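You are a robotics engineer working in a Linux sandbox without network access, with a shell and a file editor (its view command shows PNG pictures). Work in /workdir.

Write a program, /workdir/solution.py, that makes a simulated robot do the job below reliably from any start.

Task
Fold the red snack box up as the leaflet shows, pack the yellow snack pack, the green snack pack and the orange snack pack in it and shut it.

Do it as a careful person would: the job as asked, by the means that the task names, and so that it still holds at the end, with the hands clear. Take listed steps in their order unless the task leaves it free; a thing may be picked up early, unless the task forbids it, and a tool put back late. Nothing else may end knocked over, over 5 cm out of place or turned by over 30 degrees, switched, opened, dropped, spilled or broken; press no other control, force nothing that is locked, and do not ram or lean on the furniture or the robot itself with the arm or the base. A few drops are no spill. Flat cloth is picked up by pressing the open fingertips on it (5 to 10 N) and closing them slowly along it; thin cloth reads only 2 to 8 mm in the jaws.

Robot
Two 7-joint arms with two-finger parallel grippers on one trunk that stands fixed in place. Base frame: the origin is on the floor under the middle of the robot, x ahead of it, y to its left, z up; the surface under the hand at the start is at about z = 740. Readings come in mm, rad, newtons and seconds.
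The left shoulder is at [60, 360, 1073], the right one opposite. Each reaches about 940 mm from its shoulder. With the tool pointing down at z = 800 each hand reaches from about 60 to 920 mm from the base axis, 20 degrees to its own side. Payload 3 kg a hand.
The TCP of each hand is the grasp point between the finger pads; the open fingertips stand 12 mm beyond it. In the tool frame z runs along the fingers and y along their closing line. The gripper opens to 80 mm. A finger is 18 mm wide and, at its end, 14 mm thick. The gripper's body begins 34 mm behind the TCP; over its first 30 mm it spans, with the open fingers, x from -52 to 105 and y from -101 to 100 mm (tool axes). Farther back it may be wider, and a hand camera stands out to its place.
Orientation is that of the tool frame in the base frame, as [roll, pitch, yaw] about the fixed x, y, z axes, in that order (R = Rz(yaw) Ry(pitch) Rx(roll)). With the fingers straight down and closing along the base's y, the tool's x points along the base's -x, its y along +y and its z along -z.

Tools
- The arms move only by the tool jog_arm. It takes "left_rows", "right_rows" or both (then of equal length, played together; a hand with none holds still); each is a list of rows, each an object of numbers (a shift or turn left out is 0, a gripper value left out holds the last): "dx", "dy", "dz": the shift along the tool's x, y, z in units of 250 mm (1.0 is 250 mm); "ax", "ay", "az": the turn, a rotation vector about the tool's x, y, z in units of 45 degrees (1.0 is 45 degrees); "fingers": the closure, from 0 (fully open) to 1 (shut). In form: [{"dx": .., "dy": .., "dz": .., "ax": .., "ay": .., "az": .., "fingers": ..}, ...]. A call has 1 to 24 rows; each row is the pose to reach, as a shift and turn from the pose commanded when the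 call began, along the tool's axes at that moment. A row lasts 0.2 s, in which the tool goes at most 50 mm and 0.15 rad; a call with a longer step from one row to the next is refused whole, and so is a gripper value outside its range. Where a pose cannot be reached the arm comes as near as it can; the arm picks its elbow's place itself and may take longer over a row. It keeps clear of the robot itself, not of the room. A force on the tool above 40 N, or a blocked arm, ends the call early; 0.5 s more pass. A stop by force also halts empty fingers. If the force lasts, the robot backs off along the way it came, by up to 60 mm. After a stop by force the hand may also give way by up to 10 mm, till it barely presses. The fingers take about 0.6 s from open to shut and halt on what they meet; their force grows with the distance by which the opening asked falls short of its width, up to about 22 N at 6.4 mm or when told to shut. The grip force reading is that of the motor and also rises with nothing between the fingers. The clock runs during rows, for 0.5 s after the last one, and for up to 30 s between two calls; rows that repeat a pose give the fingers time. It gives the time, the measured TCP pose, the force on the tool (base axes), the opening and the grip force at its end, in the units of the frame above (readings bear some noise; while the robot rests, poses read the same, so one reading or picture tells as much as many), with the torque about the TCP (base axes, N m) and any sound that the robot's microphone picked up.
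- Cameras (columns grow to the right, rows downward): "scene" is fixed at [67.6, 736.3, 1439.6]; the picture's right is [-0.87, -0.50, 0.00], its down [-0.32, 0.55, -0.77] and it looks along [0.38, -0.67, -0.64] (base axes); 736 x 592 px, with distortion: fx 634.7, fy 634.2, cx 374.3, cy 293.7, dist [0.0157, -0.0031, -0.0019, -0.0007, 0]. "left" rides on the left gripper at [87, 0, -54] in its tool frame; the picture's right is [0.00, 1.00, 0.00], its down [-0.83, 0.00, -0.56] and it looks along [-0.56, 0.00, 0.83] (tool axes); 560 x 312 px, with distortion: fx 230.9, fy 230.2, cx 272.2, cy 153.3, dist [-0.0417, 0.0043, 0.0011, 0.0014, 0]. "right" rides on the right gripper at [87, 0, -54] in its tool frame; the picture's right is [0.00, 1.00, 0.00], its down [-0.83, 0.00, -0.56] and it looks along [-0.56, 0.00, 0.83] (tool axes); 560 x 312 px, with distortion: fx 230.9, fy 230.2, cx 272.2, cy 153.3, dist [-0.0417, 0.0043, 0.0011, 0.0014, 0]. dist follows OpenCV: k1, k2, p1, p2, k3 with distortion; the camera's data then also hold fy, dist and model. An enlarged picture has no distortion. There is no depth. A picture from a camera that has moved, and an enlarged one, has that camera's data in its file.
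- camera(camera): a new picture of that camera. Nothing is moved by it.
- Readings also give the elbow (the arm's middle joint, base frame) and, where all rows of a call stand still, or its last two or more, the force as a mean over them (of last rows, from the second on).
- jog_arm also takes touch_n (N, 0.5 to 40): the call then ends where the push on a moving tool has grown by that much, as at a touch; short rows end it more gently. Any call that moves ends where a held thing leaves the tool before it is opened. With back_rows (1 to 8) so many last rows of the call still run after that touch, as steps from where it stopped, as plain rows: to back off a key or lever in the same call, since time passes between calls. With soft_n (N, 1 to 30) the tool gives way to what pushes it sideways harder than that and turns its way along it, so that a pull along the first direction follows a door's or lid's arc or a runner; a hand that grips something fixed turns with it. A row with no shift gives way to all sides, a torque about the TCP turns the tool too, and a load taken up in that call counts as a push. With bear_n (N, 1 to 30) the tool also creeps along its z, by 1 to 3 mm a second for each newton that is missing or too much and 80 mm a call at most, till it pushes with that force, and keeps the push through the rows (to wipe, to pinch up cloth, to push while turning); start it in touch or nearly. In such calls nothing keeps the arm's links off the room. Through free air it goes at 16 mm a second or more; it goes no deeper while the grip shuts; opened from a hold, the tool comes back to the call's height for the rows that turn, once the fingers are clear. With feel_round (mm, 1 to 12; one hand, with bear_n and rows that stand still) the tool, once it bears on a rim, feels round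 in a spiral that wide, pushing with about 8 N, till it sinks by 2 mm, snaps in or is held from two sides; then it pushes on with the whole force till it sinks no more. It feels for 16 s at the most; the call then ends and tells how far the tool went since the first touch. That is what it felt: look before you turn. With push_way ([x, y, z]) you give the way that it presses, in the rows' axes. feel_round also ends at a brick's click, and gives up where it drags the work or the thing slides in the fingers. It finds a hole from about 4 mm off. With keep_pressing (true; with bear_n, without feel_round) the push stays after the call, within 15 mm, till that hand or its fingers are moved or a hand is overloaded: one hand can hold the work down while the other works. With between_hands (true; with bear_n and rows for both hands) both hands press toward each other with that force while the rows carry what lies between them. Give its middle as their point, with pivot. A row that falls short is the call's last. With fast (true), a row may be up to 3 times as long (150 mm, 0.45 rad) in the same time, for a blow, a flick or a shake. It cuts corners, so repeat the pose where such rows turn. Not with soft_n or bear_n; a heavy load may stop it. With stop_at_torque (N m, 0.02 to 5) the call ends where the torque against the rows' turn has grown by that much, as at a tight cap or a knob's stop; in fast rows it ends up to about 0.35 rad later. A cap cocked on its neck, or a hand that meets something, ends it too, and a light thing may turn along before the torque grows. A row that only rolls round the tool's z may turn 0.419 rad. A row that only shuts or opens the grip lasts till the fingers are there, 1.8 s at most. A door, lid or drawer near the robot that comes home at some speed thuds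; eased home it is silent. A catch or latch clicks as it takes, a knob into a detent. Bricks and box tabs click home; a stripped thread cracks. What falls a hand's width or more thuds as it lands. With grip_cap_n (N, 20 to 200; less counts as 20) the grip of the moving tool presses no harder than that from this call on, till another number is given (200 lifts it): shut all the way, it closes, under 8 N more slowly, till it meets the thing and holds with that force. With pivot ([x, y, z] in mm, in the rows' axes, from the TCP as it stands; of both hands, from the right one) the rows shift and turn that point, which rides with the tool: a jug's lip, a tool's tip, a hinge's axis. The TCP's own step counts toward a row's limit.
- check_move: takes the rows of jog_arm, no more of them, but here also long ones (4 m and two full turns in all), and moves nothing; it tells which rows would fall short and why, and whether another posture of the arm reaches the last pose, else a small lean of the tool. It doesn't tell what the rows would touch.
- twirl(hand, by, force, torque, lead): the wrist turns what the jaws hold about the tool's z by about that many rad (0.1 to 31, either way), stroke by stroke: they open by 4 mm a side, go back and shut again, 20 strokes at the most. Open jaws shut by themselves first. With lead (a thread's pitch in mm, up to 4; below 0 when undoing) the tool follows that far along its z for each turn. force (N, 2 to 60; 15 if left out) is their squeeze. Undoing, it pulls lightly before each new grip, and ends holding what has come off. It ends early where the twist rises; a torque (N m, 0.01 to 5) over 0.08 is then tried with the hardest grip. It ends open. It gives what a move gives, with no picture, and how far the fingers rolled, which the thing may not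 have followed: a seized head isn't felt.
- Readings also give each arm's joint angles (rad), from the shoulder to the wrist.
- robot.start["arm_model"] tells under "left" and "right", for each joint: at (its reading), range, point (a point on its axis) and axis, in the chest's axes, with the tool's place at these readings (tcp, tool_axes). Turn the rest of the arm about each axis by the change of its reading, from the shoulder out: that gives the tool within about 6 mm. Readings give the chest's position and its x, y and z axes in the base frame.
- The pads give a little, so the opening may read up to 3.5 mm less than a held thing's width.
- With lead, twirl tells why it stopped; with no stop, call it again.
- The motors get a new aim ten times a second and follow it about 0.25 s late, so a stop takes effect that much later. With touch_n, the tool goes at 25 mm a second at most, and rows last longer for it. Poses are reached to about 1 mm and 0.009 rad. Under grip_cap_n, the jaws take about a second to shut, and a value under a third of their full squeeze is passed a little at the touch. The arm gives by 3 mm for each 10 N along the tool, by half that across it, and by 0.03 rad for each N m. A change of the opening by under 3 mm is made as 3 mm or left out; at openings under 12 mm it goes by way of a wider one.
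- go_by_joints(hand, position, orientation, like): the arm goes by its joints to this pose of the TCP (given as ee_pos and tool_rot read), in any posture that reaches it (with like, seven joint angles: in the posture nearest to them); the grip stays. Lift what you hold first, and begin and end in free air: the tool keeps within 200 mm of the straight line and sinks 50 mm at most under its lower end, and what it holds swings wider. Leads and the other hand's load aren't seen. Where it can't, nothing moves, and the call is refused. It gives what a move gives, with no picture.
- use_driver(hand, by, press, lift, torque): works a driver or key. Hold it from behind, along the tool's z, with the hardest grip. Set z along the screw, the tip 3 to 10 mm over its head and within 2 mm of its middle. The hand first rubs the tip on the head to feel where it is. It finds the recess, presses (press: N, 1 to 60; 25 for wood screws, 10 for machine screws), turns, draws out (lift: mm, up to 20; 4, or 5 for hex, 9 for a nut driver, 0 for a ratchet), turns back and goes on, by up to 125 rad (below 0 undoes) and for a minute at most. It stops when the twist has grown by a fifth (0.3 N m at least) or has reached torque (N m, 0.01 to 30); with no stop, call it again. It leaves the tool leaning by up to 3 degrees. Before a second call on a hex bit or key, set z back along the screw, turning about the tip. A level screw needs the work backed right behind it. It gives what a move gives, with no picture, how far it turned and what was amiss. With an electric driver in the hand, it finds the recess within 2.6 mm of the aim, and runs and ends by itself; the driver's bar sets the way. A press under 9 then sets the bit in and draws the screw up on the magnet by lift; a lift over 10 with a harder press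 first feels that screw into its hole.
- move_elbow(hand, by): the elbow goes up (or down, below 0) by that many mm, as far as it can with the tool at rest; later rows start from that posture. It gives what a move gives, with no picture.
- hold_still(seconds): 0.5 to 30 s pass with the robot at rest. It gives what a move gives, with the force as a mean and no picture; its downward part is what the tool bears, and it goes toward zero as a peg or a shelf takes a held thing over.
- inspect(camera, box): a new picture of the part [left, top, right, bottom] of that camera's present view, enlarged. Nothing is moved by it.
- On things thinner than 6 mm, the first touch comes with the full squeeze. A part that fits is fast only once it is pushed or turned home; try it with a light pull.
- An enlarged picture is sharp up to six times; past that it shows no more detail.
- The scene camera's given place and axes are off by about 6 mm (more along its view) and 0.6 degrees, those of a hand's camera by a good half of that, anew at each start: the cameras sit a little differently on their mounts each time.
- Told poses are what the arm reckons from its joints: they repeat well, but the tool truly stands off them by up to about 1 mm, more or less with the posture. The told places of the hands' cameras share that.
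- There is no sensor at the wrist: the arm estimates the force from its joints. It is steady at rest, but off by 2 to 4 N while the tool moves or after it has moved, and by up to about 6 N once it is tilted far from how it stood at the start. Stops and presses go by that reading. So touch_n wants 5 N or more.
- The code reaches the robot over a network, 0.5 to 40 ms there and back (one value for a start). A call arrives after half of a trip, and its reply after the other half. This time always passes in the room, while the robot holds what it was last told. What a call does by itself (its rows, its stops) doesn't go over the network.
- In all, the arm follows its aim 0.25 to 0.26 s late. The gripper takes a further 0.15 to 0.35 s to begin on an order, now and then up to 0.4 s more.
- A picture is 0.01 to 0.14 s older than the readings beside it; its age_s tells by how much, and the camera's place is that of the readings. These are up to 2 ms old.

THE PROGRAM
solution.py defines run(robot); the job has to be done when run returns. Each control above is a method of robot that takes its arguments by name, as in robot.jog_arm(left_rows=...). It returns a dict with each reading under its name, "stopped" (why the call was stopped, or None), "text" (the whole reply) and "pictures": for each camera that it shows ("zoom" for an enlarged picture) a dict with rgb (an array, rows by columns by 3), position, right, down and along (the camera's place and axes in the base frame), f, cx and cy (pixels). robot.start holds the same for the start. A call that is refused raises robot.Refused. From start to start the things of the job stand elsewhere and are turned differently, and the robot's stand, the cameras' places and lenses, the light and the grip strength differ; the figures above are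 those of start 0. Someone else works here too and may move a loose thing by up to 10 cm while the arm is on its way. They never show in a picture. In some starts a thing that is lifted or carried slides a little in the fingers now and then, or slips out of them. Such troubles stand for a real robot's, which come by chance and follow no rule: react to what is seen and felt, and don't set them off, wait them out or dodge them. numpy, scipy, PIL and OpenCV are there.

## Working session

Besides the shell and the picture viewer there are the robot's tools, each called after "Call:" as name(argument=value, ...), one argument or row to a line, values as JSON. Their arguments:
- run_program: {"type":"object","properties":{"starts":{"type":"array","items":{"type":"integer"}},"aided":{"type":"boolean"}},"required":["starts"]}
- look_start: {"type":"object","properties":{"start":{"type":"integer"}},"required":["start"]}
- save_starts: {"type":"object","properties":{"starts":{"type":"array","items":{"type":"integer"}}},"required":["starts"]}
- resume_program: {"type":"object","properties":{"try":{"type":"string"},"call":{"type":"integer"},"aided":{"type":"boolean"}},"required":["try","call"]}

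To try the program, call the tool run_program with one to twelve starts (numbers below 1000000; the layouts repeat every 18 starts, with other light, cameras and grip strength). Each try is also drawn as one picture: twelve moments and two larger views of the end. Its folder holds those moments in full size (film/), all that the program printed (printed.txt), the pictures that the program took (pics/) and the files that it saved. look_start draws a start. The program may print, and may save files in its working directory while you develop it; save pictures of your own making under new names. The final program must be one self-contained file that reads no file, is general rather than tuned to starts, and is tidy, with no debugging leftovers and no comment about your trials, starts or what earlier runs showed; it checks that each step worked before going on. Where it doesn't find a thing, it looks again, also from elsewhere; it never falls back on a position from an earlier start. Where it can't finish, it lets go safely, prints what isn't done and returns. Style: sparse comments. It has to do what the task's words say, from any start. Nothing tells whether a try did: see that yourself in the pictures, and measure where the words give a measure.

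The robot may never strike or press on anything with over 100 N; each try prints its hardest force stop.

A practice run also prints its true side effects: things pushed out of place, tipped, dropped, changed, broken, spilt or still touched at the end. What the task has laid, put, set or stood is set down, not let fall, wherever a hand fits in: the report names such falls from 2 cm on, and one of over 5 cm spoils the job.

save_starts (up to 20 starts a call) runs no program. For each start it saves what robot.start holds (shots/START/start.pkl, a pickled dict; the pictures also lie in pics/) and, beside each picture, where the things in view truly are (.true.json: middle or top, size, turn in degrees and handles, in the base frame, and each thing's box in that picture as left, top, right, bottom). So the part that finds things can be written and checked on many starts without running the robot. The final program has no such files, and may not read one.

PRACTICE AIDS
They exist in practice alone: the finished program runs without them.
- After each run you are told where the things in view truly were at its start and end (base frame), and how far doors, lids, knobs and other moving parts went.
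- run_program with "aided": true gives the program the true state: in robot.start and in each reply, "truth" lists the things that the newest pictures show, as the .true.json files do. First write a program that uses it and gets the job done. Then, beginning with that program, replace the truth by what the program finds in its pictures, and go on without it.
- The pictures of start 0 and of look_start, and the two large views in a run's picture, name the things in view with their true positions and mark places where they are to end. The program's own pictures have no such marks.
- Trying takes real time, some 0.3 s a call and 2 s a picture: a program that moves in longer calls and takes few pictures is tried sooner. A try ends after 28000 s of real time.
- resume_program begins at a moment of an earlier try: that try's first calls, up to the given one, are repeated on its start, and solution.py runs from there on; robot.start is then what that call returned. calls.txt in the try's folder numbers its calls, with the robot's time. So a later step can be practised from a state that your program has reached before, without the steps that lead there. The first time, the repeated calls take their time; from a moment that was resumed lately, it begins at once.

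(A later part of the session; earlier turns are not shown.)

Call:
run_program(
  starts=[12,13,14,15,16,20,23],
  aided=true,
)

```text
start 12: the program ran to its end; ended at 836 s after 400 calls; force stops 0; side effects: none; picture: runs/068_start12/film.png
truly, at the start (base frame, mm): red snack box middle [445.0, 113.0, 753.0], turned 0.0 degrees; yellow snack pack middle [591.0, -181.0, 762.0], turned -33.0 degrees; red snack box inside top [445.0, 115.0, 755.0], turned 0.0 degrees; green snack pack middle [465.0, -183.0, 762.0], turned -86.0 degrees; orange snack pack middle [345.0, -207.0, 762.0], turned 96.0 degrees; red snack box back wall middle [445.0, 230.0, 753.0], turned to -0.0 degrees (shut 90.0, open 0.0); red snack box right back ear middle [556.0, 229.0, 753.0], turned to 0.0 degrees (shut 90.0, open 0.0); red snack box right side middle [556.0, 113.0, 753.0], turned to 0.0 degrees (shut 90.0, open 0.0); order box board middle [445.0, 120.0, 746.0], turned -90.0 degrees; red snack box lid middle [445.0, 341.0, 753.0], turned to 0.0 degrees (shut 90.0, open 0.0); red snack box right lid wing middle [546.0, 344.0, 753.0], turned to 0.0 degrees (shut 90.0, open 0.0); red snack box left back ear middle [334.0, 229.0, 753.0], turned to 0.0 degrees (shut 90.0, open 0.0); red snack box left side middle [334.0, 113.0, 753.0], turned to 0.0 degrees (shut 90.0, open 0.0); red snack box front wall middle [445.0, -3.0, 753.0], turned to -0.0 degrees (shut 90.0, open 0.0); red snack box right front ear middle [556.0, -4.0, 753.0], turned to -0.0 degrees (shut 90.0, open 0.0); red snack box left lid wing middle [344.0, 344.0, 753.0], turned to 0.0 degrees (shut 90.0, open 0.0)
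truly, at the end (base frame, mm): red snack box middle [457.0, -81.0, 753.0], turned -1.0 degrees; red snack box inside top [457.0, -79.0, 755.0], turned -1.0 degrees; red snack box wall top middle [455.0, -169.0, 803.0], turned to 84.7 degrees (shut 90.0, open 0.0); red snack box front wall middle [455.0, -172.0, 778.0], turned to 89.4 degrees (shut 90.0, open 0.0); red snack box lid flap middle [455.0, -161.0, 784.0], turned to 87.5 degrees (shut 90.0, open 0.0); red snack box inner wall middle [455.0, -165.0, 779.0], turned to 94.4 degrees (shut 90.0, open 0.0); red snack box left front ear middle [399.0, -168.0, 777.0], turned to 89.6 degrees (shut 90.0, open 0.0); red snack box lid middle [457.0, -73.0, 803.0], turned to 92.0 degrees (shut 90.0, open 0.0); red snack box left lid wing middle [375.0, -76.0, 784.0], turned to 90.0 degrees (shut 90.0, open 0.0); red snack box left side middle [371.0, -79.0, 778.0], turned to 91.4 degrees (shut 90.0, open 0.0); red snack box right lid wing middle [537.0, -78.0, 784.0], turned to 93.8 degrees (shut 90.0, open 0.0); red snack box right side middle [543.0, -82.0, 778.0], turned to 90.5 degrees (shut 90.0, open 0.0); red snack box back wall middle [458.0, 12.0, 778.0], turned to 87.4 degrees (shut 90.0, open 0.0)
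truly, parts that move: red snack box back wall turns from 90 (shut) to 0 (open) degrees: -0 at the start, -0.9 to 90.5 on the way, 87.4 at the end; red snack box right back ear turns from 90 (shut) to 0 (open) degrees: 0 at the start, -60.1 to 153.2 on the way, 89.5 at the end; red snack box right side turns from 90 (shut) to 0 (open) degrees: 0 at the start, 0 to 155.1 on the way, 90.5 at the end; red snack box lid turns from 90 (shut) to 0 (open) degrees: 0 at the start, -0.1 to 92.4 on the way, 92 at the end; red snack box right lid wing turns from 90 (shut) to 0 (open) degrees: 0 at the start, 0 to 161.3 on the way, 93.8 at the end; red snack box left back ear turns from 90 (shut) to 0 (open) degrees: 0 at the start, -71.3 to 152.8 on the way, 89.5 at the end; red snack box left side turns from 90 (shut) to 0 (open) degrees: 0 at the start, 0 to 158.7 on the way, 91.4 at the end; red snack box front wall turns from 90 (shut) to 0 (open) degrees: -0 at the start, -0 to 90.5 on the way, 89.4 at the end
end t=836 box 457,-81,753 y-1 t0 nS=91 fS=90 nFE=90 fFE=90 FW=89 WT=85 IW=94 LID=92 nW=90 fW=94 FL=88 bw~87

start 13: the program ran to its end; ended at 864 s after 411 calls; force stops 0; side effects: none; picture: runs/068_start13/film.png
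truly, at the start (base frame, mm): red snack box middle [494.0, 160.0, 753.0], turned 0.0 degrees; yellow snack pack middle [626.0, -181.0, 762.0], turned 88.0 degrees; red snack box inside top [494.0, 162.0, 755.0], turned 0.0 degrees; green snack pack middle [449.0, -105.0, 762.0], turned 129.0 degrees; orange snack pack middle [335.0, -67.0, 762.0], turned -98.0 degrees; red snack box right back ear middle [605.0, 275.0, 753.0], turned to 0.0 degrees (shut 90.0, open 0.0); order box leaflet middle [772.0, 112.0, 873.0], turned -91.0 degrees; red snack box right side middle [605.0, 160.0, 753.0], turned to 0.0 degrees (shut 90.0, open 0.0); red snack box back wall middle [494.0, 276.0, 753.0], turned to -0.0 degrees (shut 90.0, open 0.0); red snack box right lid wing middle [595.0, 390.0, 753.0], turned to 0.0 degrees (shut 90.0, open 0.0); order box board middle [494.0, 167.0, 746.0], turned -90.0 degrees; red snack box lid middle [494.0, 387.0, 753.0], turned to 0.0 degrees (shut 90.0, open 0.0); red snack box right front ear middle [605.0, 42.0, 753.0], turned to -0.0 degrees (shut 90.0, open 0.0); red snack box left back ear middle [383.0, 276.0, 753.0], turned to 0.0 degrees (shut 90.0, open 0.0); red snack box front wall middle [494.0, 44.0, 753.0], turned to -0.0 degrees (shut 90.0, open 0.0); red snack box left side middle [383.0, 160.0, 753.0], turned to 0.0 degrees (shut 90.0, open 0.0)
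truly, at the end (base frame, mm): red snack box middle [426.0, -77.0, 753.0], turned -1.0 degrees; red snack box inside top [426.0, -75.0, 755.0], turned -1.0 degrees; red snack box wall top middle [425.0, -166.0, 803.0], turned to 85.7 degrees (shut 90.0, open 0.0); red snack box front wall middle [425.0, -169.0, 778.0], turned to 89.4 degrees (shut 90.0, open 0.0); red snack box inner wall middle [425.0, -162.0, 779.0], turned to 93.5 degrees (shut 90.0, open 0.0); red snack box lid flap middle [425.0, -157.0, 776.0], turned to 85.9 degrees (shut 90.0, open 0.0); red snack box lid middle [426.0, -71.0, 799.0], turned to 93.9 degrees (shut 90.0, open 0.0); red snack box right side middle [512.0, -78.0, 778.0], turned to 90.5 degrees (shut 90.0, open 0.0); red snack box right lid wing middle [506.0, -74.0, 780.0], turned to 93.9 degrees (shut 90.0, open 0.0); red snack box left side middle [340.0, -76.0, 778.0], turned to 91.4 degrees (shut 90.0, open 0.0); red snack box left lid wing middle [344.0, -72.0, 780.0], turned to 89.9 degrees (shut 90.0, open 0.0); order box board middle [494.0, 167.0, 746.0], turned -90.0 degrees; red snack box back wall middle [427.0, 15.0, 778.0], turned to 88.2 degrees (shut 90.0, open 0.0)
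truly, parts that move: red snack box right back ear turns from 90 (shut) to 0 (open) degrees: 0 at the start, -60.3 to 153.7 on the way, 89.5 at the end; red snack box right side turns from 90 (shut) to 0 (open) degrees: 0 at the start, 0 to 155.2 on the way, 90.5 at the end; red snack box back wall turns from 90 (shut) to 0 (open) degrees: -0 at the start, -0.3 to 90.5 on the way, 88.2 at the end; red snack box right lid wing turns from 90 (shut) to 0 (open) degrees: 0 at the start, 0 to 161.9 on the way, 93.9 at the end; red snack box lid turns from 90 (shut) to 0 (open) degrees: 0 at the start, 0 to 93.9 on the way, 93.9 at the end; red snack box right front ear turns from 90 (shut) to 0 (open) degrees: -0 at the start, -53.2 to 154.2 on the way, 89.6 at the end; red snack box left back ear turns from 90 (shut) to 0 (open) degrees: 0 at the start, -71.8 to 153.2 on the way, 89.5 at the end; red snack box front wall turns from 90 (shut) to 0 (open) degrees: -0 at the start, -2.1 to 90.5 on the way, 89.4 at the end
end t=864 box 426,-77,753 y-1 t0 nS=91 fS=90 nFE=90 fFE=90 FW=89 WT=86 IW=94 LID=94 nW=90 fW=94 FL=86 bw~89

start 14: the program ran to its end; ended at 881 s after 422 calls; force stops 0; side effects: none; picture: runs/068_start14/film.png
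truly, at the start (base frame, mm): red snack box middle [445.0, 163.0, 753.0], turned 0.0 degrees; yellow snack pack middle [536.0, -147.0, 762.0], turned 79.0 degrees; red snack box inside top [445.0, 165.0, 755.0], turned 0.0 degrees; green snack pack middle [458.0, -106.0, 762.0], turned -82.0 degrees; orange snack pack middle [310.0, -93.0, 762.0], turned 71.0 degrees; red snack box back wall middle [445.0, 280.0, 753.0], turned to -0.0 degrees (shut 90.0, open 0.0); red snack box right back ear middle [556.0, 279.0, 753.0], turned to 0.0 degrees (shut 90.0, open 0.0); red snack box lid middle [445.0, 391.0, 753.0], turned to 0.0 degrees (shut 90.0, open 0.0); red snack box left back ear middle [334.0, 279.0, 753.0], turned to 0.0 degrees (shut 90.0, open 0.0); order box board middle [445.0, 170.0, 746.0], turned -90.0 degrees; red snack box right lid wing middle [546.0, 394.0, 753.0], turned to 0.0 degrees (shut 90.0, open 0.0); red snack box right side middle [556.0, 163.0, 753.0], turned to 0.0 degrees (shut 90.0, open 0.0); red snack box left lid wing middle [344.0, 394.0, 753.0], turned to 0.0 degrees (shut 90.0, open 0.0); red snack box left side middle [334.0, 163.0, 753.0], turned to 0.0 degrees (shut 90.0, open 0.0); red snack box inner wall middle [445.0, -8.0, 753.0], turned to 0.0 degrees (shut 90.0, open 0.0); red snack box lid flap middle [445.0, 497.0, 753.0], turned to 0.0 degrees (shut 90.0, open 0.0)
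truly, at the end (base frame, mm): red snack box middle [455.0, -79.0, 753.0], turned -1.0 degrees; red snack box wall top middle [454.0, -167.0, 803.0], turned to 84.9 degrees (shut 90.0, open 0.0); red snack box front wall middle [454.0, -170.0, 778.0], turned to 89.4 degrees (shut 90.0, open 0.0); red snack box lid flap middle [454.0, -159.0, 786.0], turned to 88.0 degrees (shut 90.0, open 0.0); red snack box inner wall middle [454.0, -163.0, 779.0], turned to 94.3 degrees (shut 90.0, open 0.0); red snack box left front ear middle [397.0, -166.0, 777.0], turned to 89.6 degrees (shut 90.0, open 0.0); red snack box lid middle [455.0, -71.0, 804.0], turned to 91.4 degrees (shut 90.0, open 0.0); red snack box left lid wing middle [373.0, -74.0, 785.0], turned to 90.4 degrees (shut 90.0, open 0.0); red snack box left side middle [369.0, -77.0, 778.0], turned to 91.4 degrees (shut 90.0, open 0.0); red snack box right lid wing middle [536.0, -76.0, 785.0], turned to 94.7 degrees (shut 90.0, open 0.0); red snack box right side middle [541.0, -80.0, 778.0], turned to 90.7 degrees (shut 90.0, open 0.0); order box board middle [445.0, 170.0, 746.0], turned -90.0 degrees; red snack box back wall middle [456.0, 14.0, 778.0], turned to 87.3 degrees (shut 90.0, open 0.0)
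truly, parts that move: red snack box back wall turns from 90 (shut) to 0 (open) degrees: -0 at the start, -0.6 to 90.5 on the way, 87.3 at the end; red snack box right back ear turns from 90 (shut) to 0 (open) degrees: 0 at the start, -60.8 to 152 on the way, 89.5 at the end; red snack box lid turns from 90 (shut) to 0 (open) degrees: 0 at the start, 0 to 91.7 on the way, 91.4 at the end; red snack box left back ear turns from 90 (shut) to 0 (open) degrees: 0 at the start, -71.6 to 153.6 on the way, 89.5 at the end; red snack box right lid wing turns from 90 (shut) to 0 (open) degrees: 0 at the start, 0 to 163.4 on the way, 94.7 at the end; red snack box right side turns from 90 (shut) to 0 (open) degrees: 0 at the start, 0 to 155.3 on the way, 90.7 at the end; red snack box left lid wing turns from 90 (shut) to 0 (open) degrees: 0 at the start, 0 to 160 on the way, 90.4 at the end; red snack box left side turns from 90 (shut) to 0 (open) degrees: 0 at the start, 0 to 158.8 on the way, 91.4 at the end
end t=881 box 455,-79,753 y-1 t0 nS=91 fS=91 nFE=90 fFE=90 FW=89 WT=85 IW=94 LID=91 nW=90 fW=95 FL=88 bw~87

start 15: the program ran to its end; ended at 945 s after 459 calls; force stops 1, the hardest at 40 N; side effects: none; picture: runs/068_start15/film.png
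truly, at the start (base frame, mm): red snack box middle [445.0, 213.0, 753.0], turned 0.0 degrees; yellow snack pack middle [603.0, -126.0, 762.0], turned -65.0 degrees; red snack box inside top [445.0, 215.0, 755.0], turned 0.0 degrees; green snack pack middle [458.0, -53.0, 762.0], turned 3.0 degrees; orange snack pack middle [361.0, -113.0, 762.0], turned -90.0 degrees; red snack box back wall middle [445.0, 330.0, 753.0], turned to -0.0 degrees (shut 90.0, open 0.0); red snack box right back ear middle [556.0, 329.0, 753.0], turned to 0.0 degrees (shut 90.0, open 0.0); red snack box right side middle [556.0, 213.0, 753.0], turned to 0.0 degrees (shut 90.0, open 0.0); order box board middle [445.0, 220.0, 746.0], turned -90.0 degrees; red snack box lid middle [445.0, 441.0, 753.0], turned to 0.0 degrees (shut 90.0, open 0.0); red snack box right lid wing middle [546.0, 444.0, 753.0], turned to 0.0 degrees (shut 90.0, open 0.0); red snack box left back ear middle [334.0, 329.0, 753.0], turned to 0.0 degrees (shut 90.0, open 0.0); red snack box left side middle [334.0, 213.0, 753.0], turned to 0.0 degrees (shut 90.0, open 0.0); red snack box front wall middle [445.0, 97.0, 753.0], turned to -0.0 degrees (shut 90.0, open 0.0); red snack box right front ear middle [556.0, 96.0, 753.0], turned to -0.0 degrees (shut 90.0, open 0.0); red snack box left lid wing middle [344.0, 444.0, 753.0], turned to 0.0 degrees (shut 90.0, open 0.0)
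truly, at the end (base frame, mm): red snack box inside top [454.0, -41.0, 755.0], turned -1.0 degrees; red snack box wall top middle [454.0, -132.0, 803.0], turned to 86.2 degrees (shut 90.0, open 0.0); red snack box front wall middle [454.0, -135.0, 778.0], turned to 89.4 degrees (shut 90.0, open 0.0); red snack box inner wall middle [454.0, -128.0, 779.0], turned to 92.9 degrees (shut 90.0, open 0.0); red snack box lid flap middle [454.0, -124.0, 777.0], turned to 86.8 degrees (shut 90.0, open 0.0); red snack box lid middle [454.0, -37.0, 800.0], turned to 93.2 degrees (shut 90.0, open 0.0); order box board middle [445.0, 220.0, 746.0], turned -90.0 degrees; red snack box left side middle [368.0, -42.0, 778.0], turned to 91.4 degrees (shut 90.0, open 0.0); red snack box right side middle [541.0, -44.0, 778.0], turned to 90.5 degrees (shut 90.0, open 0.0)
truly, parts that move: red snack box back wall turns from 90 (shut) to 0 (open) degrees: -0 at the start, -0.7 to 90.5 on the way, 88.7 at the end; red snack box right back ear turns from 90 (shut) to 0 (open) degrees: 0 at the start, -60 to 152.9 on the way, 89.5 at the end; red snack box right side turns from 90 (shut) to 0 (open) degrees: 0 at the start, 0 to 155.1 on the way, 90.5 at the end; red snack box lid turns from 90 (shut) to 0 (open) degrees: 0 at the start, 0 to 93.2 on the way, 93.2 at the end; red snack box right lid wing turns from 90 (shut) to 0 (open) degrees: 0 at the start, 0 to 164.3 on the way, 95.2 at the end; red snack box left back ear turns from 90 (shut) to 0 (open) degrees: 0 at the start, -72.1 to 153.4 on the way, 89.5 at the end; red snack box left side turns from 90 (shut) to 0 (open) degrees: 0 at the start, 0 to 158.9 on the way, 91.4 at the end; red snack box front wall turns from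 90 (shut) to 0 (open) degrees: -0 at the start, -0 to 90.5 on the way, 89.4 at the end
   ! t=75.5 stopped in row 6 (left hand): the force on the tool passed its limit at 40 N  L[0.  0.4 0.9] R[-0.5  0.4 -0.1]
stand the near side up: stopped in row 6 (left hand): the force on the tool passed its limit at 40 N (the readings are from after the stop); the comma
FAIL call 45 t=76 box 400,211,753 y-1 t0 
pack the green pack: stopped in row 5 (right hand): the held thing left the tool; the commanded pose is now the measured one
FAIL call 265 t=546 box 391,139,753 y0 t0 
end t=945 box 454,-43,753 y-1 t0 nS=91 nFE=90 fFE=90 FW=89 WT=86 IW=93 LID=93 nW=91 fW=95 FL=87 bw~89

start 16: the program ran to its end; ended at 851 s after 411 calls; force stops 0; side effects: none; picture: runs/068_start16/film.png
truly, at the start (base frame, mm): red snack box middle [445.0, 113.0, 753.0], turned 0.0 degrees; yellow snack pack middle [574.0, -183.0, 762.0], turned -148.0 degrees; red snack box inside top [445.0, 115.0, 755.0], turned 0.0 degrees; green snack pack middle [445.0, -180.0, 762.0], turned -92.0 degrees; orange snack pack middle [353.0, -150.0, 762.0], turned -53.0 degrees; red snack box right back ear middle [556.0, 229.0, 753.0], turned to 0.0 degrees (shut 90.0, open 0.0); red snack box right lid wing middle [546.0, 344.0, 753.0], turned to 0.0 degrees (shut 90.0, open 0.0); red snack box inner wall middle [445.0, -58.0, 753.0], turned to 0.0 degrees (shut 90.0, open 0.0); red snack box right front ear middle [556.0, -4.0, 753.0], turned to -0.0 degrees (shut 90.0, open 0.0); order box leaflet middle [762.0, 83.0, 873.0], turned -87.0 degrees; red snack box wall top middle [445.0, -31.0, 753.0], turned to -0.0 degrees (shut 90.0, open 0.0); red snack box lid middle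 [445.0, 341.0, 753.0], turned to 0.0 degrees (shut 90.0, open 0.0); red snack box back wall middle [445.0, 230.0, 753.0], turned to -0.0 degrees (shut 90.0, open 0.0); red snack box right side middle [556.0, 114.0, 753.0], turned to 0.0 degrees (shut 90.0, open 0.0); red snack box front wall middle [445.0, -3.0, 753.0], turned to -0.0 degrees (shut 90.0, open 0.0); red snack box lid flap middle [445.0, 447.0, 753.0], turned to 0.0 degrees (shut 90.0, open 0.0)
truly, at the end (base frame, mm): red snack box middle [456.0, -82.0, 753.0], turned 0.0 degrees; red snack box inside top [456.0, -81.0, 755.0], turned 0.0 degrees; red snack box wall top middle [455.0, -171.0, 803.0], turned to 86.2 degrees (shut 90.0, open 0.0); red snack box front wall middle [455.0, -174.0, 778.0], turned to 89.4 degrees (shut 90.0, open 0.0); red snack box inner wall middle [455.0, -167.0, 779.0], turned to 93.0 degrees (shut 90.0, open 0.0); red snack box lid flap middle [455.0, -163.0, 776.0], turned to 85.6 degrees (shut 90.0, open 0.0); red snack box lid middle [456.0, -76.0, 799.0], turned to 94.2 degrees (shut 90.0, open 0.0); red snack box left side middle [370.0, -82.0, 778.0], turned to 91.4 degrees (shut 90.0, open 0.0); red snack box left lid wing middle [374.0, -78.0, 780.0], turned to 90.5 degrees (shut 90.0, open 0.0); red snack box right side middle [542.0, -83.0, 778.0], turned to 90.3 degrees (shut 90.0, open 0.0); red snack box right lid wing middle [537.0, -79.0, 780.0], turned to 93.9 degrees (shut 90.0, open 0.0); red snack box back wall middle [457.0, 10.0, 778.0], turned to 87.9 degrees (shut 90.0, open 0.0)
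truly, parts that move: red snack box right back ear turns from 90 (shut) to 0 (open) degrees: 0 at the start, -59.5 to 152.4 on the way, 89.5 at the end; red snack box right lid wing turns from 90 (shut) to 0 (open) degrees: 0 at the start, 0 to 161.7 on the way, 93.9 at the end; red snack box inner wall turns from 90 (shut) to 0 (open) degrees: 0 at the start, -0.6 to 109.9 on the way, 93 at the end; red snack box right front ear turns from 90 (shut) to 0 (open) degrees: -0 at the start, -52 to 152.2 on the way, 89.6 at the end; red snack box wall top turns from 90 (shut) to 0 (open) degrees: -0 at the start, -0.1 to 98.6 on the way, 86.2 at the end; red snack box lid turns from 90 (shut) to 0 (open) degrees: 0 at the start, 0 to 94.2 on the way, 94.2 at the end; red snack box back wall turns from 90 (shut) to 0 (open) degrees: -0 at the start, -0.9 to 90.5 on the way, 87.9 at the end; red snack box right side turns from 90 (shut) to 0 (open) degrees: 0 at the start, 0 to 154.9 on the way, 90.3 at the end
end t=851 box 456,-82,753 y0 t0 nS=91 fS=90 nFE=90 fFE=90 FW=89 WT=86 IW=93 LID=94 nW=90 fW=94 FL=86 bw~88

start 20: the program ran to its end; ended at 852 s after 402 calls; force stops 0; side effects: none; picture: runs/068_start20/film.png
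truly, at the start (base frame, mm): red snack box middle [447.0, 275.0, 753.0], turned -5.0 degrees; yellow snack pack middle [596.0, -65.0, 762.0], turned -53.0 degrees; red snack box inside top [447.0, 277.0, 755.0], turned -5.0 degrees; green snack pack middle [489.0, -92.0, 762.0], turned -92.0 degrees; orange snack pack middle [359.0, -80.0, 762.0], turned -108.0 degrees; red snack box back wall middle [458.0, 391.0, 753.0], turned to -0.0 degrees (shut 90.0, open 0.0); red snack box right side middle [558.0, 265.0, 753.0], turned to 0.0 degrees (shut 90.0, open 0.0); red snack box left side middle [336.0, 286.0, 753.0], turned to 0.0 degrees (shut 90.0, open 0.0); order box board middle [490.0, 208.0, 746.0], turned -90.0 degrees; red snack box right back ear middle [568.0, 380.0, 753.0], turned to 0.0 degrees (shut 90.0, open 0.0); red snack box left back ear middle [347.0, 401.0, 753.0], turned to 0.0 degrees (shut 90.0, open 0.0); red snack box front wall middle [436.0, 160.0, 753.0], turned to -0.0 degrees (shut 90.0, open 0.0); red snack box wall top middle [433.0, 132.0, 753.0], turned to -0.0 degrees (shut 90.0, open 0.0); red snack box lid middle [468.0, 502.0, 753.0], turned to 0.0 degrees (shut 90.0, open 0.0); red snack box right front ear middle [546.0, 148.0, 753.0], turned to -0.0 degrees (shut 90.0, open 0.0); red snack box left front ear middle [325.0, 169.0, 753.0], turned to -0.0 degrees (shut 90.0, open 0.0)
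truly, at the end (base frame, mm): red snack box middle [424.0, -58.0, 753.0], turned 0.0 degrees; red snack box inside top [424.0, -57.0, 755.0], turned 0.0 degrees; red snack box wall top middle [424.0, -147.0, 803.0], turned to 86.1 degrees (shut 90.0, open 0.0); red snack box front wall middle [424.0, -150.0, 778.0], turned to 89.4 degrees (shut 90.0, open 0.0); red snack box inner wall middle [424.0, -143.0, 779.0], turned to 93.1 degrees (shut 90.0, open 0.0); red snack box lid flap middle [424.0, -139.0, 783.0], turned to 87.1 degrees (shut 90.0, open 0.0); red snack box lid middle [424.0, -51.0, 803.0], turned to 92.5 degrees (shut 90.0, open 0.0); red snack box right lid wing middle [505.0, -55.0, 783.0], turned to 94.0 degrees (shut 90.0, open 0.0); red snack box right side middle [511.0, -59.0, 778.0], turned to 90.5 degrees (shut 90.0, open 0.0); red snack box left lid wing middle [343.0, -54.0, 783.0], turned to 90.4 degrees (shut 90.0, open 0.0); red snack box left side middle [339.0, -58.0, 778.0], turned to 91.4 degrees (shut 90.0, open 0.0); order box board middle [490.0, 208.0, 746.0], turned -90.0 degrees
truly, parts that move: red snack box back wall turns from 90 (shut) to 0 (open) degrees: -0 at the start, -0.9 to 90.5 on the way, 87.4 at the end; red snack box right side turns from 90 (shut) to 0 (open) degrees: 0 at the start, 0 to 155 on the way, 90.5 at the end; red snack box left side turns from 90 (shut) to 0 (open) degrees: 0 at the start, 0 to 158.5 on the way, 91.4 at the end; red snack box right back ear turns from 90 (shut) to 0 (open) degrees: 0 at the start, -59.7 to 153.8 on the way, 89.5 at the end; red snack box left back ear turns from 90 (shut) to 0 (open) degrees: 0 at the start, -70.9 to 153.8 on the way, 89.7 at the end; red snack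 box front wall turns from 90 (shut) to 0 (open) degrees: -0 at the start, -0 to 90.5 on the way, 89.4 at the end; red snack box wall top turns from 90 (shut) to 0 (open) degrees: -0 at the start, -0.1 to 98.7 on the way, 86.1 at the end; red snack box lid turns from 90 (shut) to 0 (open) degrees: 0 at the start, 0 to 92.6 on the way, 92.5 at the end
end t=852 box 424,-58,753 y0 t0 nS=91 fS=90 nFE=90 fFE=90 FW=89 WT=86 IW=93 LID=92 nW=90 fW=94 FL=87 bw~87

start 23: the program ran to its end; ended at 858 s after 410 calls; force stops 0; side effects: none; picture: runs/068_start23/film.png
truly, at the start (base frame, mm): red snack box middle [636.0, 154.0, 753.0], turned 0.0 degrees; yellow snack pack middle [758.0, -195.0, 762.0], turned 14.0 degrees; red snack box inside top [636.0, 155.0, 755.0], turned 0.0 degrees; green snack pack middle [720.0, -81.0, 762.0], turned 11.0 degrees; orange snack pack middle [479.0, -182.0, 762.0], turned -67.0 degrees; red snack box left back ear middle [526.0, 270.0, 753.0], turned to 0.0 degrees (shut 90.0, open 0.0); red snack box left side middle [525.0, 155.0, 753.0], turned to 0.0 degrees (shut 90.0, open 0.0); red snack box back wall middle [637.0, 270.0, 753.0], turned to -0.0 degrees (shut 90.0, open 0.0); red snack box left lid wing middle [537.0, 385.0, 753.0], turned to 0.0 degrees (shut 90.0, open 0.0); order box board middle [636.0, 160.0, 746.0], turned -90.0 degrees; red snack box left front ear middle [524.0, 37.0, 753.0], turned to -0.0 degrees (shut 90.0, open 0.0); red snack box lid middle [638.0, 381.0, 753.0], turned to 0.0 degrees (shut 90.0, open 0.0); red snack box front wall middle [635.0, 37.0, 753.0], turned to -0.0 degrees (shut 90.0, open 0.0); red snack box wall top middle [635.0, 9.0, 753.0],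 turned to -0.0 degrees (shut 90.0, open 0.0); red snack box right back ear middle [748.0, 268.0, 753.0], turned to 0.0 degrees (shut 90.0, open 0.0); red snack box right side middle [747.0, 153.0, 753.0], turned to 0.0 degrees (shut 90.0, open 0.0)
truly, at the end (base frame, mm): red snack box middle [572.0, -81.0, 753.0], turned -2.0 degrees; red snack box inside top [572.0, -79.0, 755.0], turned -2.0 degrees; red snack box wall top middle [569.0, -169.0, 803.0], turned to 86.4 degrees (shut 90.0, open 0.0); red snack box front wall middle [569.0, -173.0, 778.0], turned to 89.4 degrees (shut 90.0, open 0.0); red snack box inner wall middle [569.0, -165.0, 779.0], turned to 92.7 degrees (shut 90.0, open 0.0); red snack box lid flap middle [569.0, -161.0, 777.0], turned to 86.9 degrees (shut 90.0, open 0.0); red snack box left side middle [485.0, -78.0, 778.0], turned to 90.6 degrees (shut 90.0, open 0.0); red snack box left lid wing middle [490.0, -75.0, 781.0], turned to 90.0 degrees (shut 90.0, open 0.0); red snack box lid middle [572.0, -75.0, 800.0], turned to 93.0 degrees (shut 90.0, open 0.0); red snack box right side middle [658.0, -84.0, 778.0], turned to 90.0 degrees (shut 90.0, open 0.0); red snack box left back ear middle [516.0, 9.0, 778.0], turned to 89.5 degrees (shut 90.0, open 0.0)
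truly, parts that move: red snack box left back ear turns from 90 (shut) to 0 (open) degrees: 0 at the start, -66.4 to 153.5 on the way, 89.5 at the end; red snack box left side turns from 90 (shut) to 0 (open) degrees: 0 at the start, 0 to 157.2 on the way, 90.6 at the end; red snack box back wall turns from 90 (shut) to 0 (open) degrees: -0 at the start, -0.1 to 90.5 on the way, 88.6 at the end; red snack box left lid wing turns from 90 (shut) to 0 (open) degrees: 0 at the start, 0 to 159.2 on the way, 90 at the end; red snack box left front ear turns from 90 (shut) to 0 (open) degrees: -0 at the start, -66.4 to 153.9 on the way, 89.6 at the end; red snack box lid turns from 90 (shut) to 0 (open) degrees: 0 at the start, 0 to 93 on the way, 93 at the end; red snack box front wall turns from 90 (shut) to 0 (open) degrees: -0 at the start, -0 to 90.5 on the way, 89.4 at the end; red snack box wall top turns from 90 (shut) to 0 (open) degrees: -0 at the start, -0.1 to 98.4 on the way, 86.4 at the end
end t=858 box 572,-81,753 y-2 t0 nS=91 fS=90 nFE=90 fFE=90 FW=89 WT=86 IW=93 LID=93 nW=90 fW=94 FL=87 bw~89
```

```bash
cd /workdir/dev && cat b.sh && wc -l lib.py see.py fold.py pack.py lid.py job.py dbg.py main.py
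```

```text
#!/bin/bash
# b.sh [run step] [until]: debug build, optionally resuming a step of a run
cd /workdir/dev
cat lib.py see.py fold.py pack.py lid.py job.py dbg.py main.py > ../solution.py
if [ -n "$1" ]; then
  d=$(ls -d ../runs/$1* | head -1)
  echo "RESUME = $(grep "'step': '$2" $d/states.txt | head -1 | cut -c8-)" >> ../solution.py
  grep "=== $2" $d/log.txt $d/printed.txt -h -s
fi
[ -n "$3" ] && echo "UNTIL = '$3'" >> ../solution.py
python3 -m py_compile ../solution.py
  231 lib.py
  265 see.py
  232 fold.py
   75 pack.py
  106 lid.py
  339 job.py
  217 dbg.py
    6 main.py
 1471 total
063: starts 2,3,6,7 shut OK (2: final look failed); 1: box not found at start; 5: push pack out of reach. to fix: see log.txt of 063
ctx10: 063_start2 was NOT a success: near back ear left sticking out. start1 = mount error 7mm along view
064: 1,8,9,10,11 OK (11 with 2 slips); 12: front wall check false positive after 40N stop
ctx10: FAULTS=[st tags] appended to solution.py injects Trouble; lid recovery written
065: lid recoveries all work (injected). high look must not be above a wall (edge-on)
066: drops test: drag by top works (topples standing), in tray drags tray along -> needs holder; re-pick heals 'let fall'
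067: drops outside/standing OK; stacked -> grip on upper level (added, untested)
```

```bash
cd /workdir/dev && cat lib.py
```

```text
"""Folds the snack box, packs it and shuts it.

Places on the box are (u, v, z) in mm from the middle of its base: u away from the robot,
v towards the lid, z up from the board. Angles are in degrees.
"""
from contextlib import suppress

import numpy as np
import cv2
from scipy.ndimage import map_coordinates
from scipy.optimize import least_squares
from scipy.spatial.transform import Rotation as Rot

X, Y, Z = np.eye(3)
DOWN = np.diag([-1.0, 1.0, -1.0])
HANDS = ("left", "right")
MID_YAW = {"left": -80.0, "right": 80.0}
SHOULDER = {"left": (60, 360), "right": (60, -360)}
TIP = np.array([0.0, 0.0, 12.0])


def vec(*a):
    return np.array(a, float)


def turn(axis, deg):
    axis = np.asarray(axis, float)
    return Rot.from_rotvec(axis / np.linalg.norm(axis) * np.radians(deg)).as_matrix()


def cs(deg):
    return np.cos(np.radians(deg)), np.sin(np.radians(deg))


def wrap(deg, mid=0.0, period=360.0):
    return (deg - mid + period / 2) % period - period / 2 + mid


def attitude(yaw, lean=(0, 0)):
    """Fingers down, turned by yaw, the wrist leaning by `lean` degrees towards x and y."""
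    return Rot.from_rotvec(np.radians([-lean[1], lean[0], 0])).as_matrix() @ turn(Z, yaw) @ DOWN


def yaw_lean(R, hand):
    up = -R[:, 2]
    s = np.hypot(up[0], up[1])
    lean = up[:2] / max(s, 1e-9) * np.degrees(np.arctan2(s, up[2]))
    M = Rot.from_rotvec(np.radians([lean[1], -lean[0], 0])).as_matrix() @ R @ DOWN
    return vec(wrap(np.degrees(np.arctan2(M[1, 0], M[0, 0])), MID_YAW[hand]), *lean)


def apart(a, b):
    return np.linalg.norm(a[0] - b[0]) + 100 * np.linalg.norm(a[1] - b[1])


class Frame:
    """A level frame in the room."""

    def __init__(self, origin, yaw):
        self.o, self.yaw, self.R = np.array(origin, float), float(yaw), turn(Z, yaw)

    def world(self, p):
        return self.o + np.asarray(p, float) @ self.R.T

    def local(self, p):
        return (np.asarray(p, float) - self.o) @ self.R

    def sub(self, origin, yaw):
        return Frame(self.world(origin), self.yaw + yaw)

    def pose(self, p, yaw=0, lean=(0, 0), gap=None, tip=TIP):
        """The tool pose that puts the tool's point `tip` at p."""
        R = self.R @ attitude(yaw, lean)
        return self.world(p) - R @ np.asarray(tip, float), R, gap


ROOM = Frame((0, 0, 0), 0)
PARK = {"left": ROOM.pose((430, 510, 1000), -60), "right": ROOM.pose((440, -360, 1000), 60)}


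class Trouble(Exception):
    """A step that did not go as it should."""


class Bot:
    """Moves the hands through poses (place, turn, gap between the fingers)."""

    def __init__(self, robot):
        self.robot = robot
        self.now = dict(robot.start)
        self.cmd = {h: self.pose(h) for h in HANDS}
        self.mounts = {h: np.zeros(6) for h in HANDS}
        self.holder = None

    def call(self, tool, **args):
        try:
            self.now.update(getattr(self.robot, tool)(**args))
        except self.robot.Refused as why:
            raise Trouble(f"{tool} was refused: {why}") from None

    def pose(self, h):
        return np.array(self.now[h + "_ee_pos"], float), Rot.from_euler("xyz", self.now[h + "_tool_rot"]).as_matrix()

    def point(self, h, tip=TIP):
        p, R = self.pose(h)
        return p + R @ np.asarray(tip, float)

    def opening(self, h):
        return self.now[h + "_opening"]

    def sync(self, h):
        self.cmd[h] = self.pose(h)

    def rows(self, h, poses):
        p0, R0 = self.cmd[h]
        out = []
        for p, R, gap in poses:
            shift = R0.T @ (p - p0) / 250
            spin = Rot.from_matrix(R0.T @ R).as_rotvec() / (np.pi / 4)
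            row = dict(zip(("dx", "dy", "dz", "ax", "ay", "az"), map(float, (*shift, *spin))))
            if gap is not None:
                row["fingers"] = float(np.clip(1 - gap / 80, 0, 1))
            out.append(row)
        return out

    def path(self, h, way, step):
        p0, R0 = self.cmd[h]
        a0 = yaw_lean(R0, h)
        out = []
        for p, R, gap in way:
            a = yaw_lean(R, h)
            n = int(max(1, np.ceil(np.linalg.norm(p - p0) / step), np.ceil(np.linalg.norm(a - a0) / 7.5)))
            for k in np.arange(1, n + 1) / n:
                ak = a0 + (a - a0) * k
                out.append((p0 + (p - p0) * k, attitude(ak[0], ak[1:]), gap))
            p0, a0 = p, a
        return out

    def go(self, ways, step=40.0, carry=False, **opts):
        """Plays each hand's way; tells whether a touch ended it."""
        paths = {h: self.path(h, w, step) for h, w in ways.items()}
        n = max(len(v) for v in paths.values())
        paths = {h: v + [v[-1]] * (n - len(v)) for h, v in paths.items()}
        i = 0
        while i < n:
            part = {h: v[i:i + 24] for h, v in paths.items()}
            self.call("jog_arm", **{h + "_rows": self.rows(h, v) for h, v in part.items()}, **opts)
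            self.trace(part, opts)
            stop = self.now["stopped"] or ("out of reach" if "out of reach" in self.now["text"] else None)
            if not stop:
                self.cmd.update({h: v[-1][:2] for h, v in part.items()})
                i += 24
                continue
            for h in paths:
                self.sync(h)
            lost = "held thing left" in stop
            if lost and not carry:
                i += max(1, min(int(np.argmin([apart(pose, self.cmd[h]) for pose in v])) for h, v in part.items()))
            elif "touch_n" in opts and self.now["stopped"] and not lost:
                return True
            else:
                raise Trouble(stop)
        return False

    def move(self, h, way, step=40.0, **opts):
        return self.go({h: way}, step, **opts)

    def shifted(self, h, by=0, gap=None):
        return self.cmd[h][0] + np.asarray(by, float), self.cmd[h][1], gap

    def shift(self, h, by, step=40.0, gap=None, **opts):
        return self.move(h, [self.shifted(h, by, gap)], step, **opts)

    def grip(self, h, gap):
        self.move(h, [self.shifted(h, gap=gap)] * 3)
        return self.opening(h)

    def ease_grip(self, h, force):
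        """Lessens the squeeze of shut fingers."""
        full = max(self.now[h + "_grasp_force"], force)
        self.grip(h, self.opening(h) - 6.4 * force / full)

    def touch(self, h, depth, force=6):
        met = self.shift(h, -depth * Z, 1.0, touch_n=force)
        if self.holder and "limit" in (self.now["stopped"] or ""):
            self.bear(self.holder, 20, keep_pressing=True)
        return met

    def bear(self, h, force, rows=5, **opts):
        self.move(h, [self.shifted(h)] * rows, bear_n=force, push_way=list(self.cmd[h][1].T @ -Z), **opts)

    def release(self, h, height=70):
        """Lifts a hand off what it bears on; bearing has moved its commanded pose."""
        if h == self.holder:
            self.holder = None
        self.move(h, [self.shifted(h, 12 * Z), self.shifted(h, height * Z)])
        self.sync(h)

    def wait(self, seconds):
        self.call("hold_still", seconds=seconds)

    def swing(self, h, pose, out=0.0):
        """Goes by the joints, to a posture with the elbow over the line from the shoulder to the wrist,
        or leaning `out` (rad): that turns the bulge of the forearm away from the other arm."""
        p, R, _ = pose
        x, y = (p - 210 * R[:, 2])[:2] - SHOULDER[h]
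        sense = -1 if h == "left" else 1
        bearing = np.arctan2(y, x)
        like = vec(sense * bearing, 0.2, 0, 2.3, 0, 0.7, sense * (bearing - np.radians(yaw_lean(R, h)[0])))
        if out:
            twist = np.interp(np.hypot(x, y), (330, 450, 600), (2.1, 1.5, 0.8))
            like += (-twist, out - 0.2, twist, 0.2, -1.3 * out, 0, 0.9 * out)
        self.call("go_by_joints", hand=h, position=list(p), orientation=list(Rot.from_matrix(R).as_euler("xyz")), like=list(like))
        self.sync(h)

    def fly(self, h, pose, out=0.0):
        """Goes to a pose high over the table and opens the fingers."""
        if apart(self.cmd[h], pose) > 10:
            p = self.cmd[h][0]
            if p[2] < 890:
                self.move(h, [self.shifted(h, max(0, 850 - p[2]) * Z), self.shifted(h, vec(*(pose[0] - p)[:2] / 3, 930 - p[2]))])
            self.swing(h, pose, out)
            if self.opening(h) < 78:
                self.grip(h, 80)

    def park(self, h):
        self.fly(h, PARK[h])

    def look(self, h):
        self.call("camera", camera=h)
        return View(h, self.now["pictures"][h], self.pose(h), self.opening(h), self.mounts[h])
```

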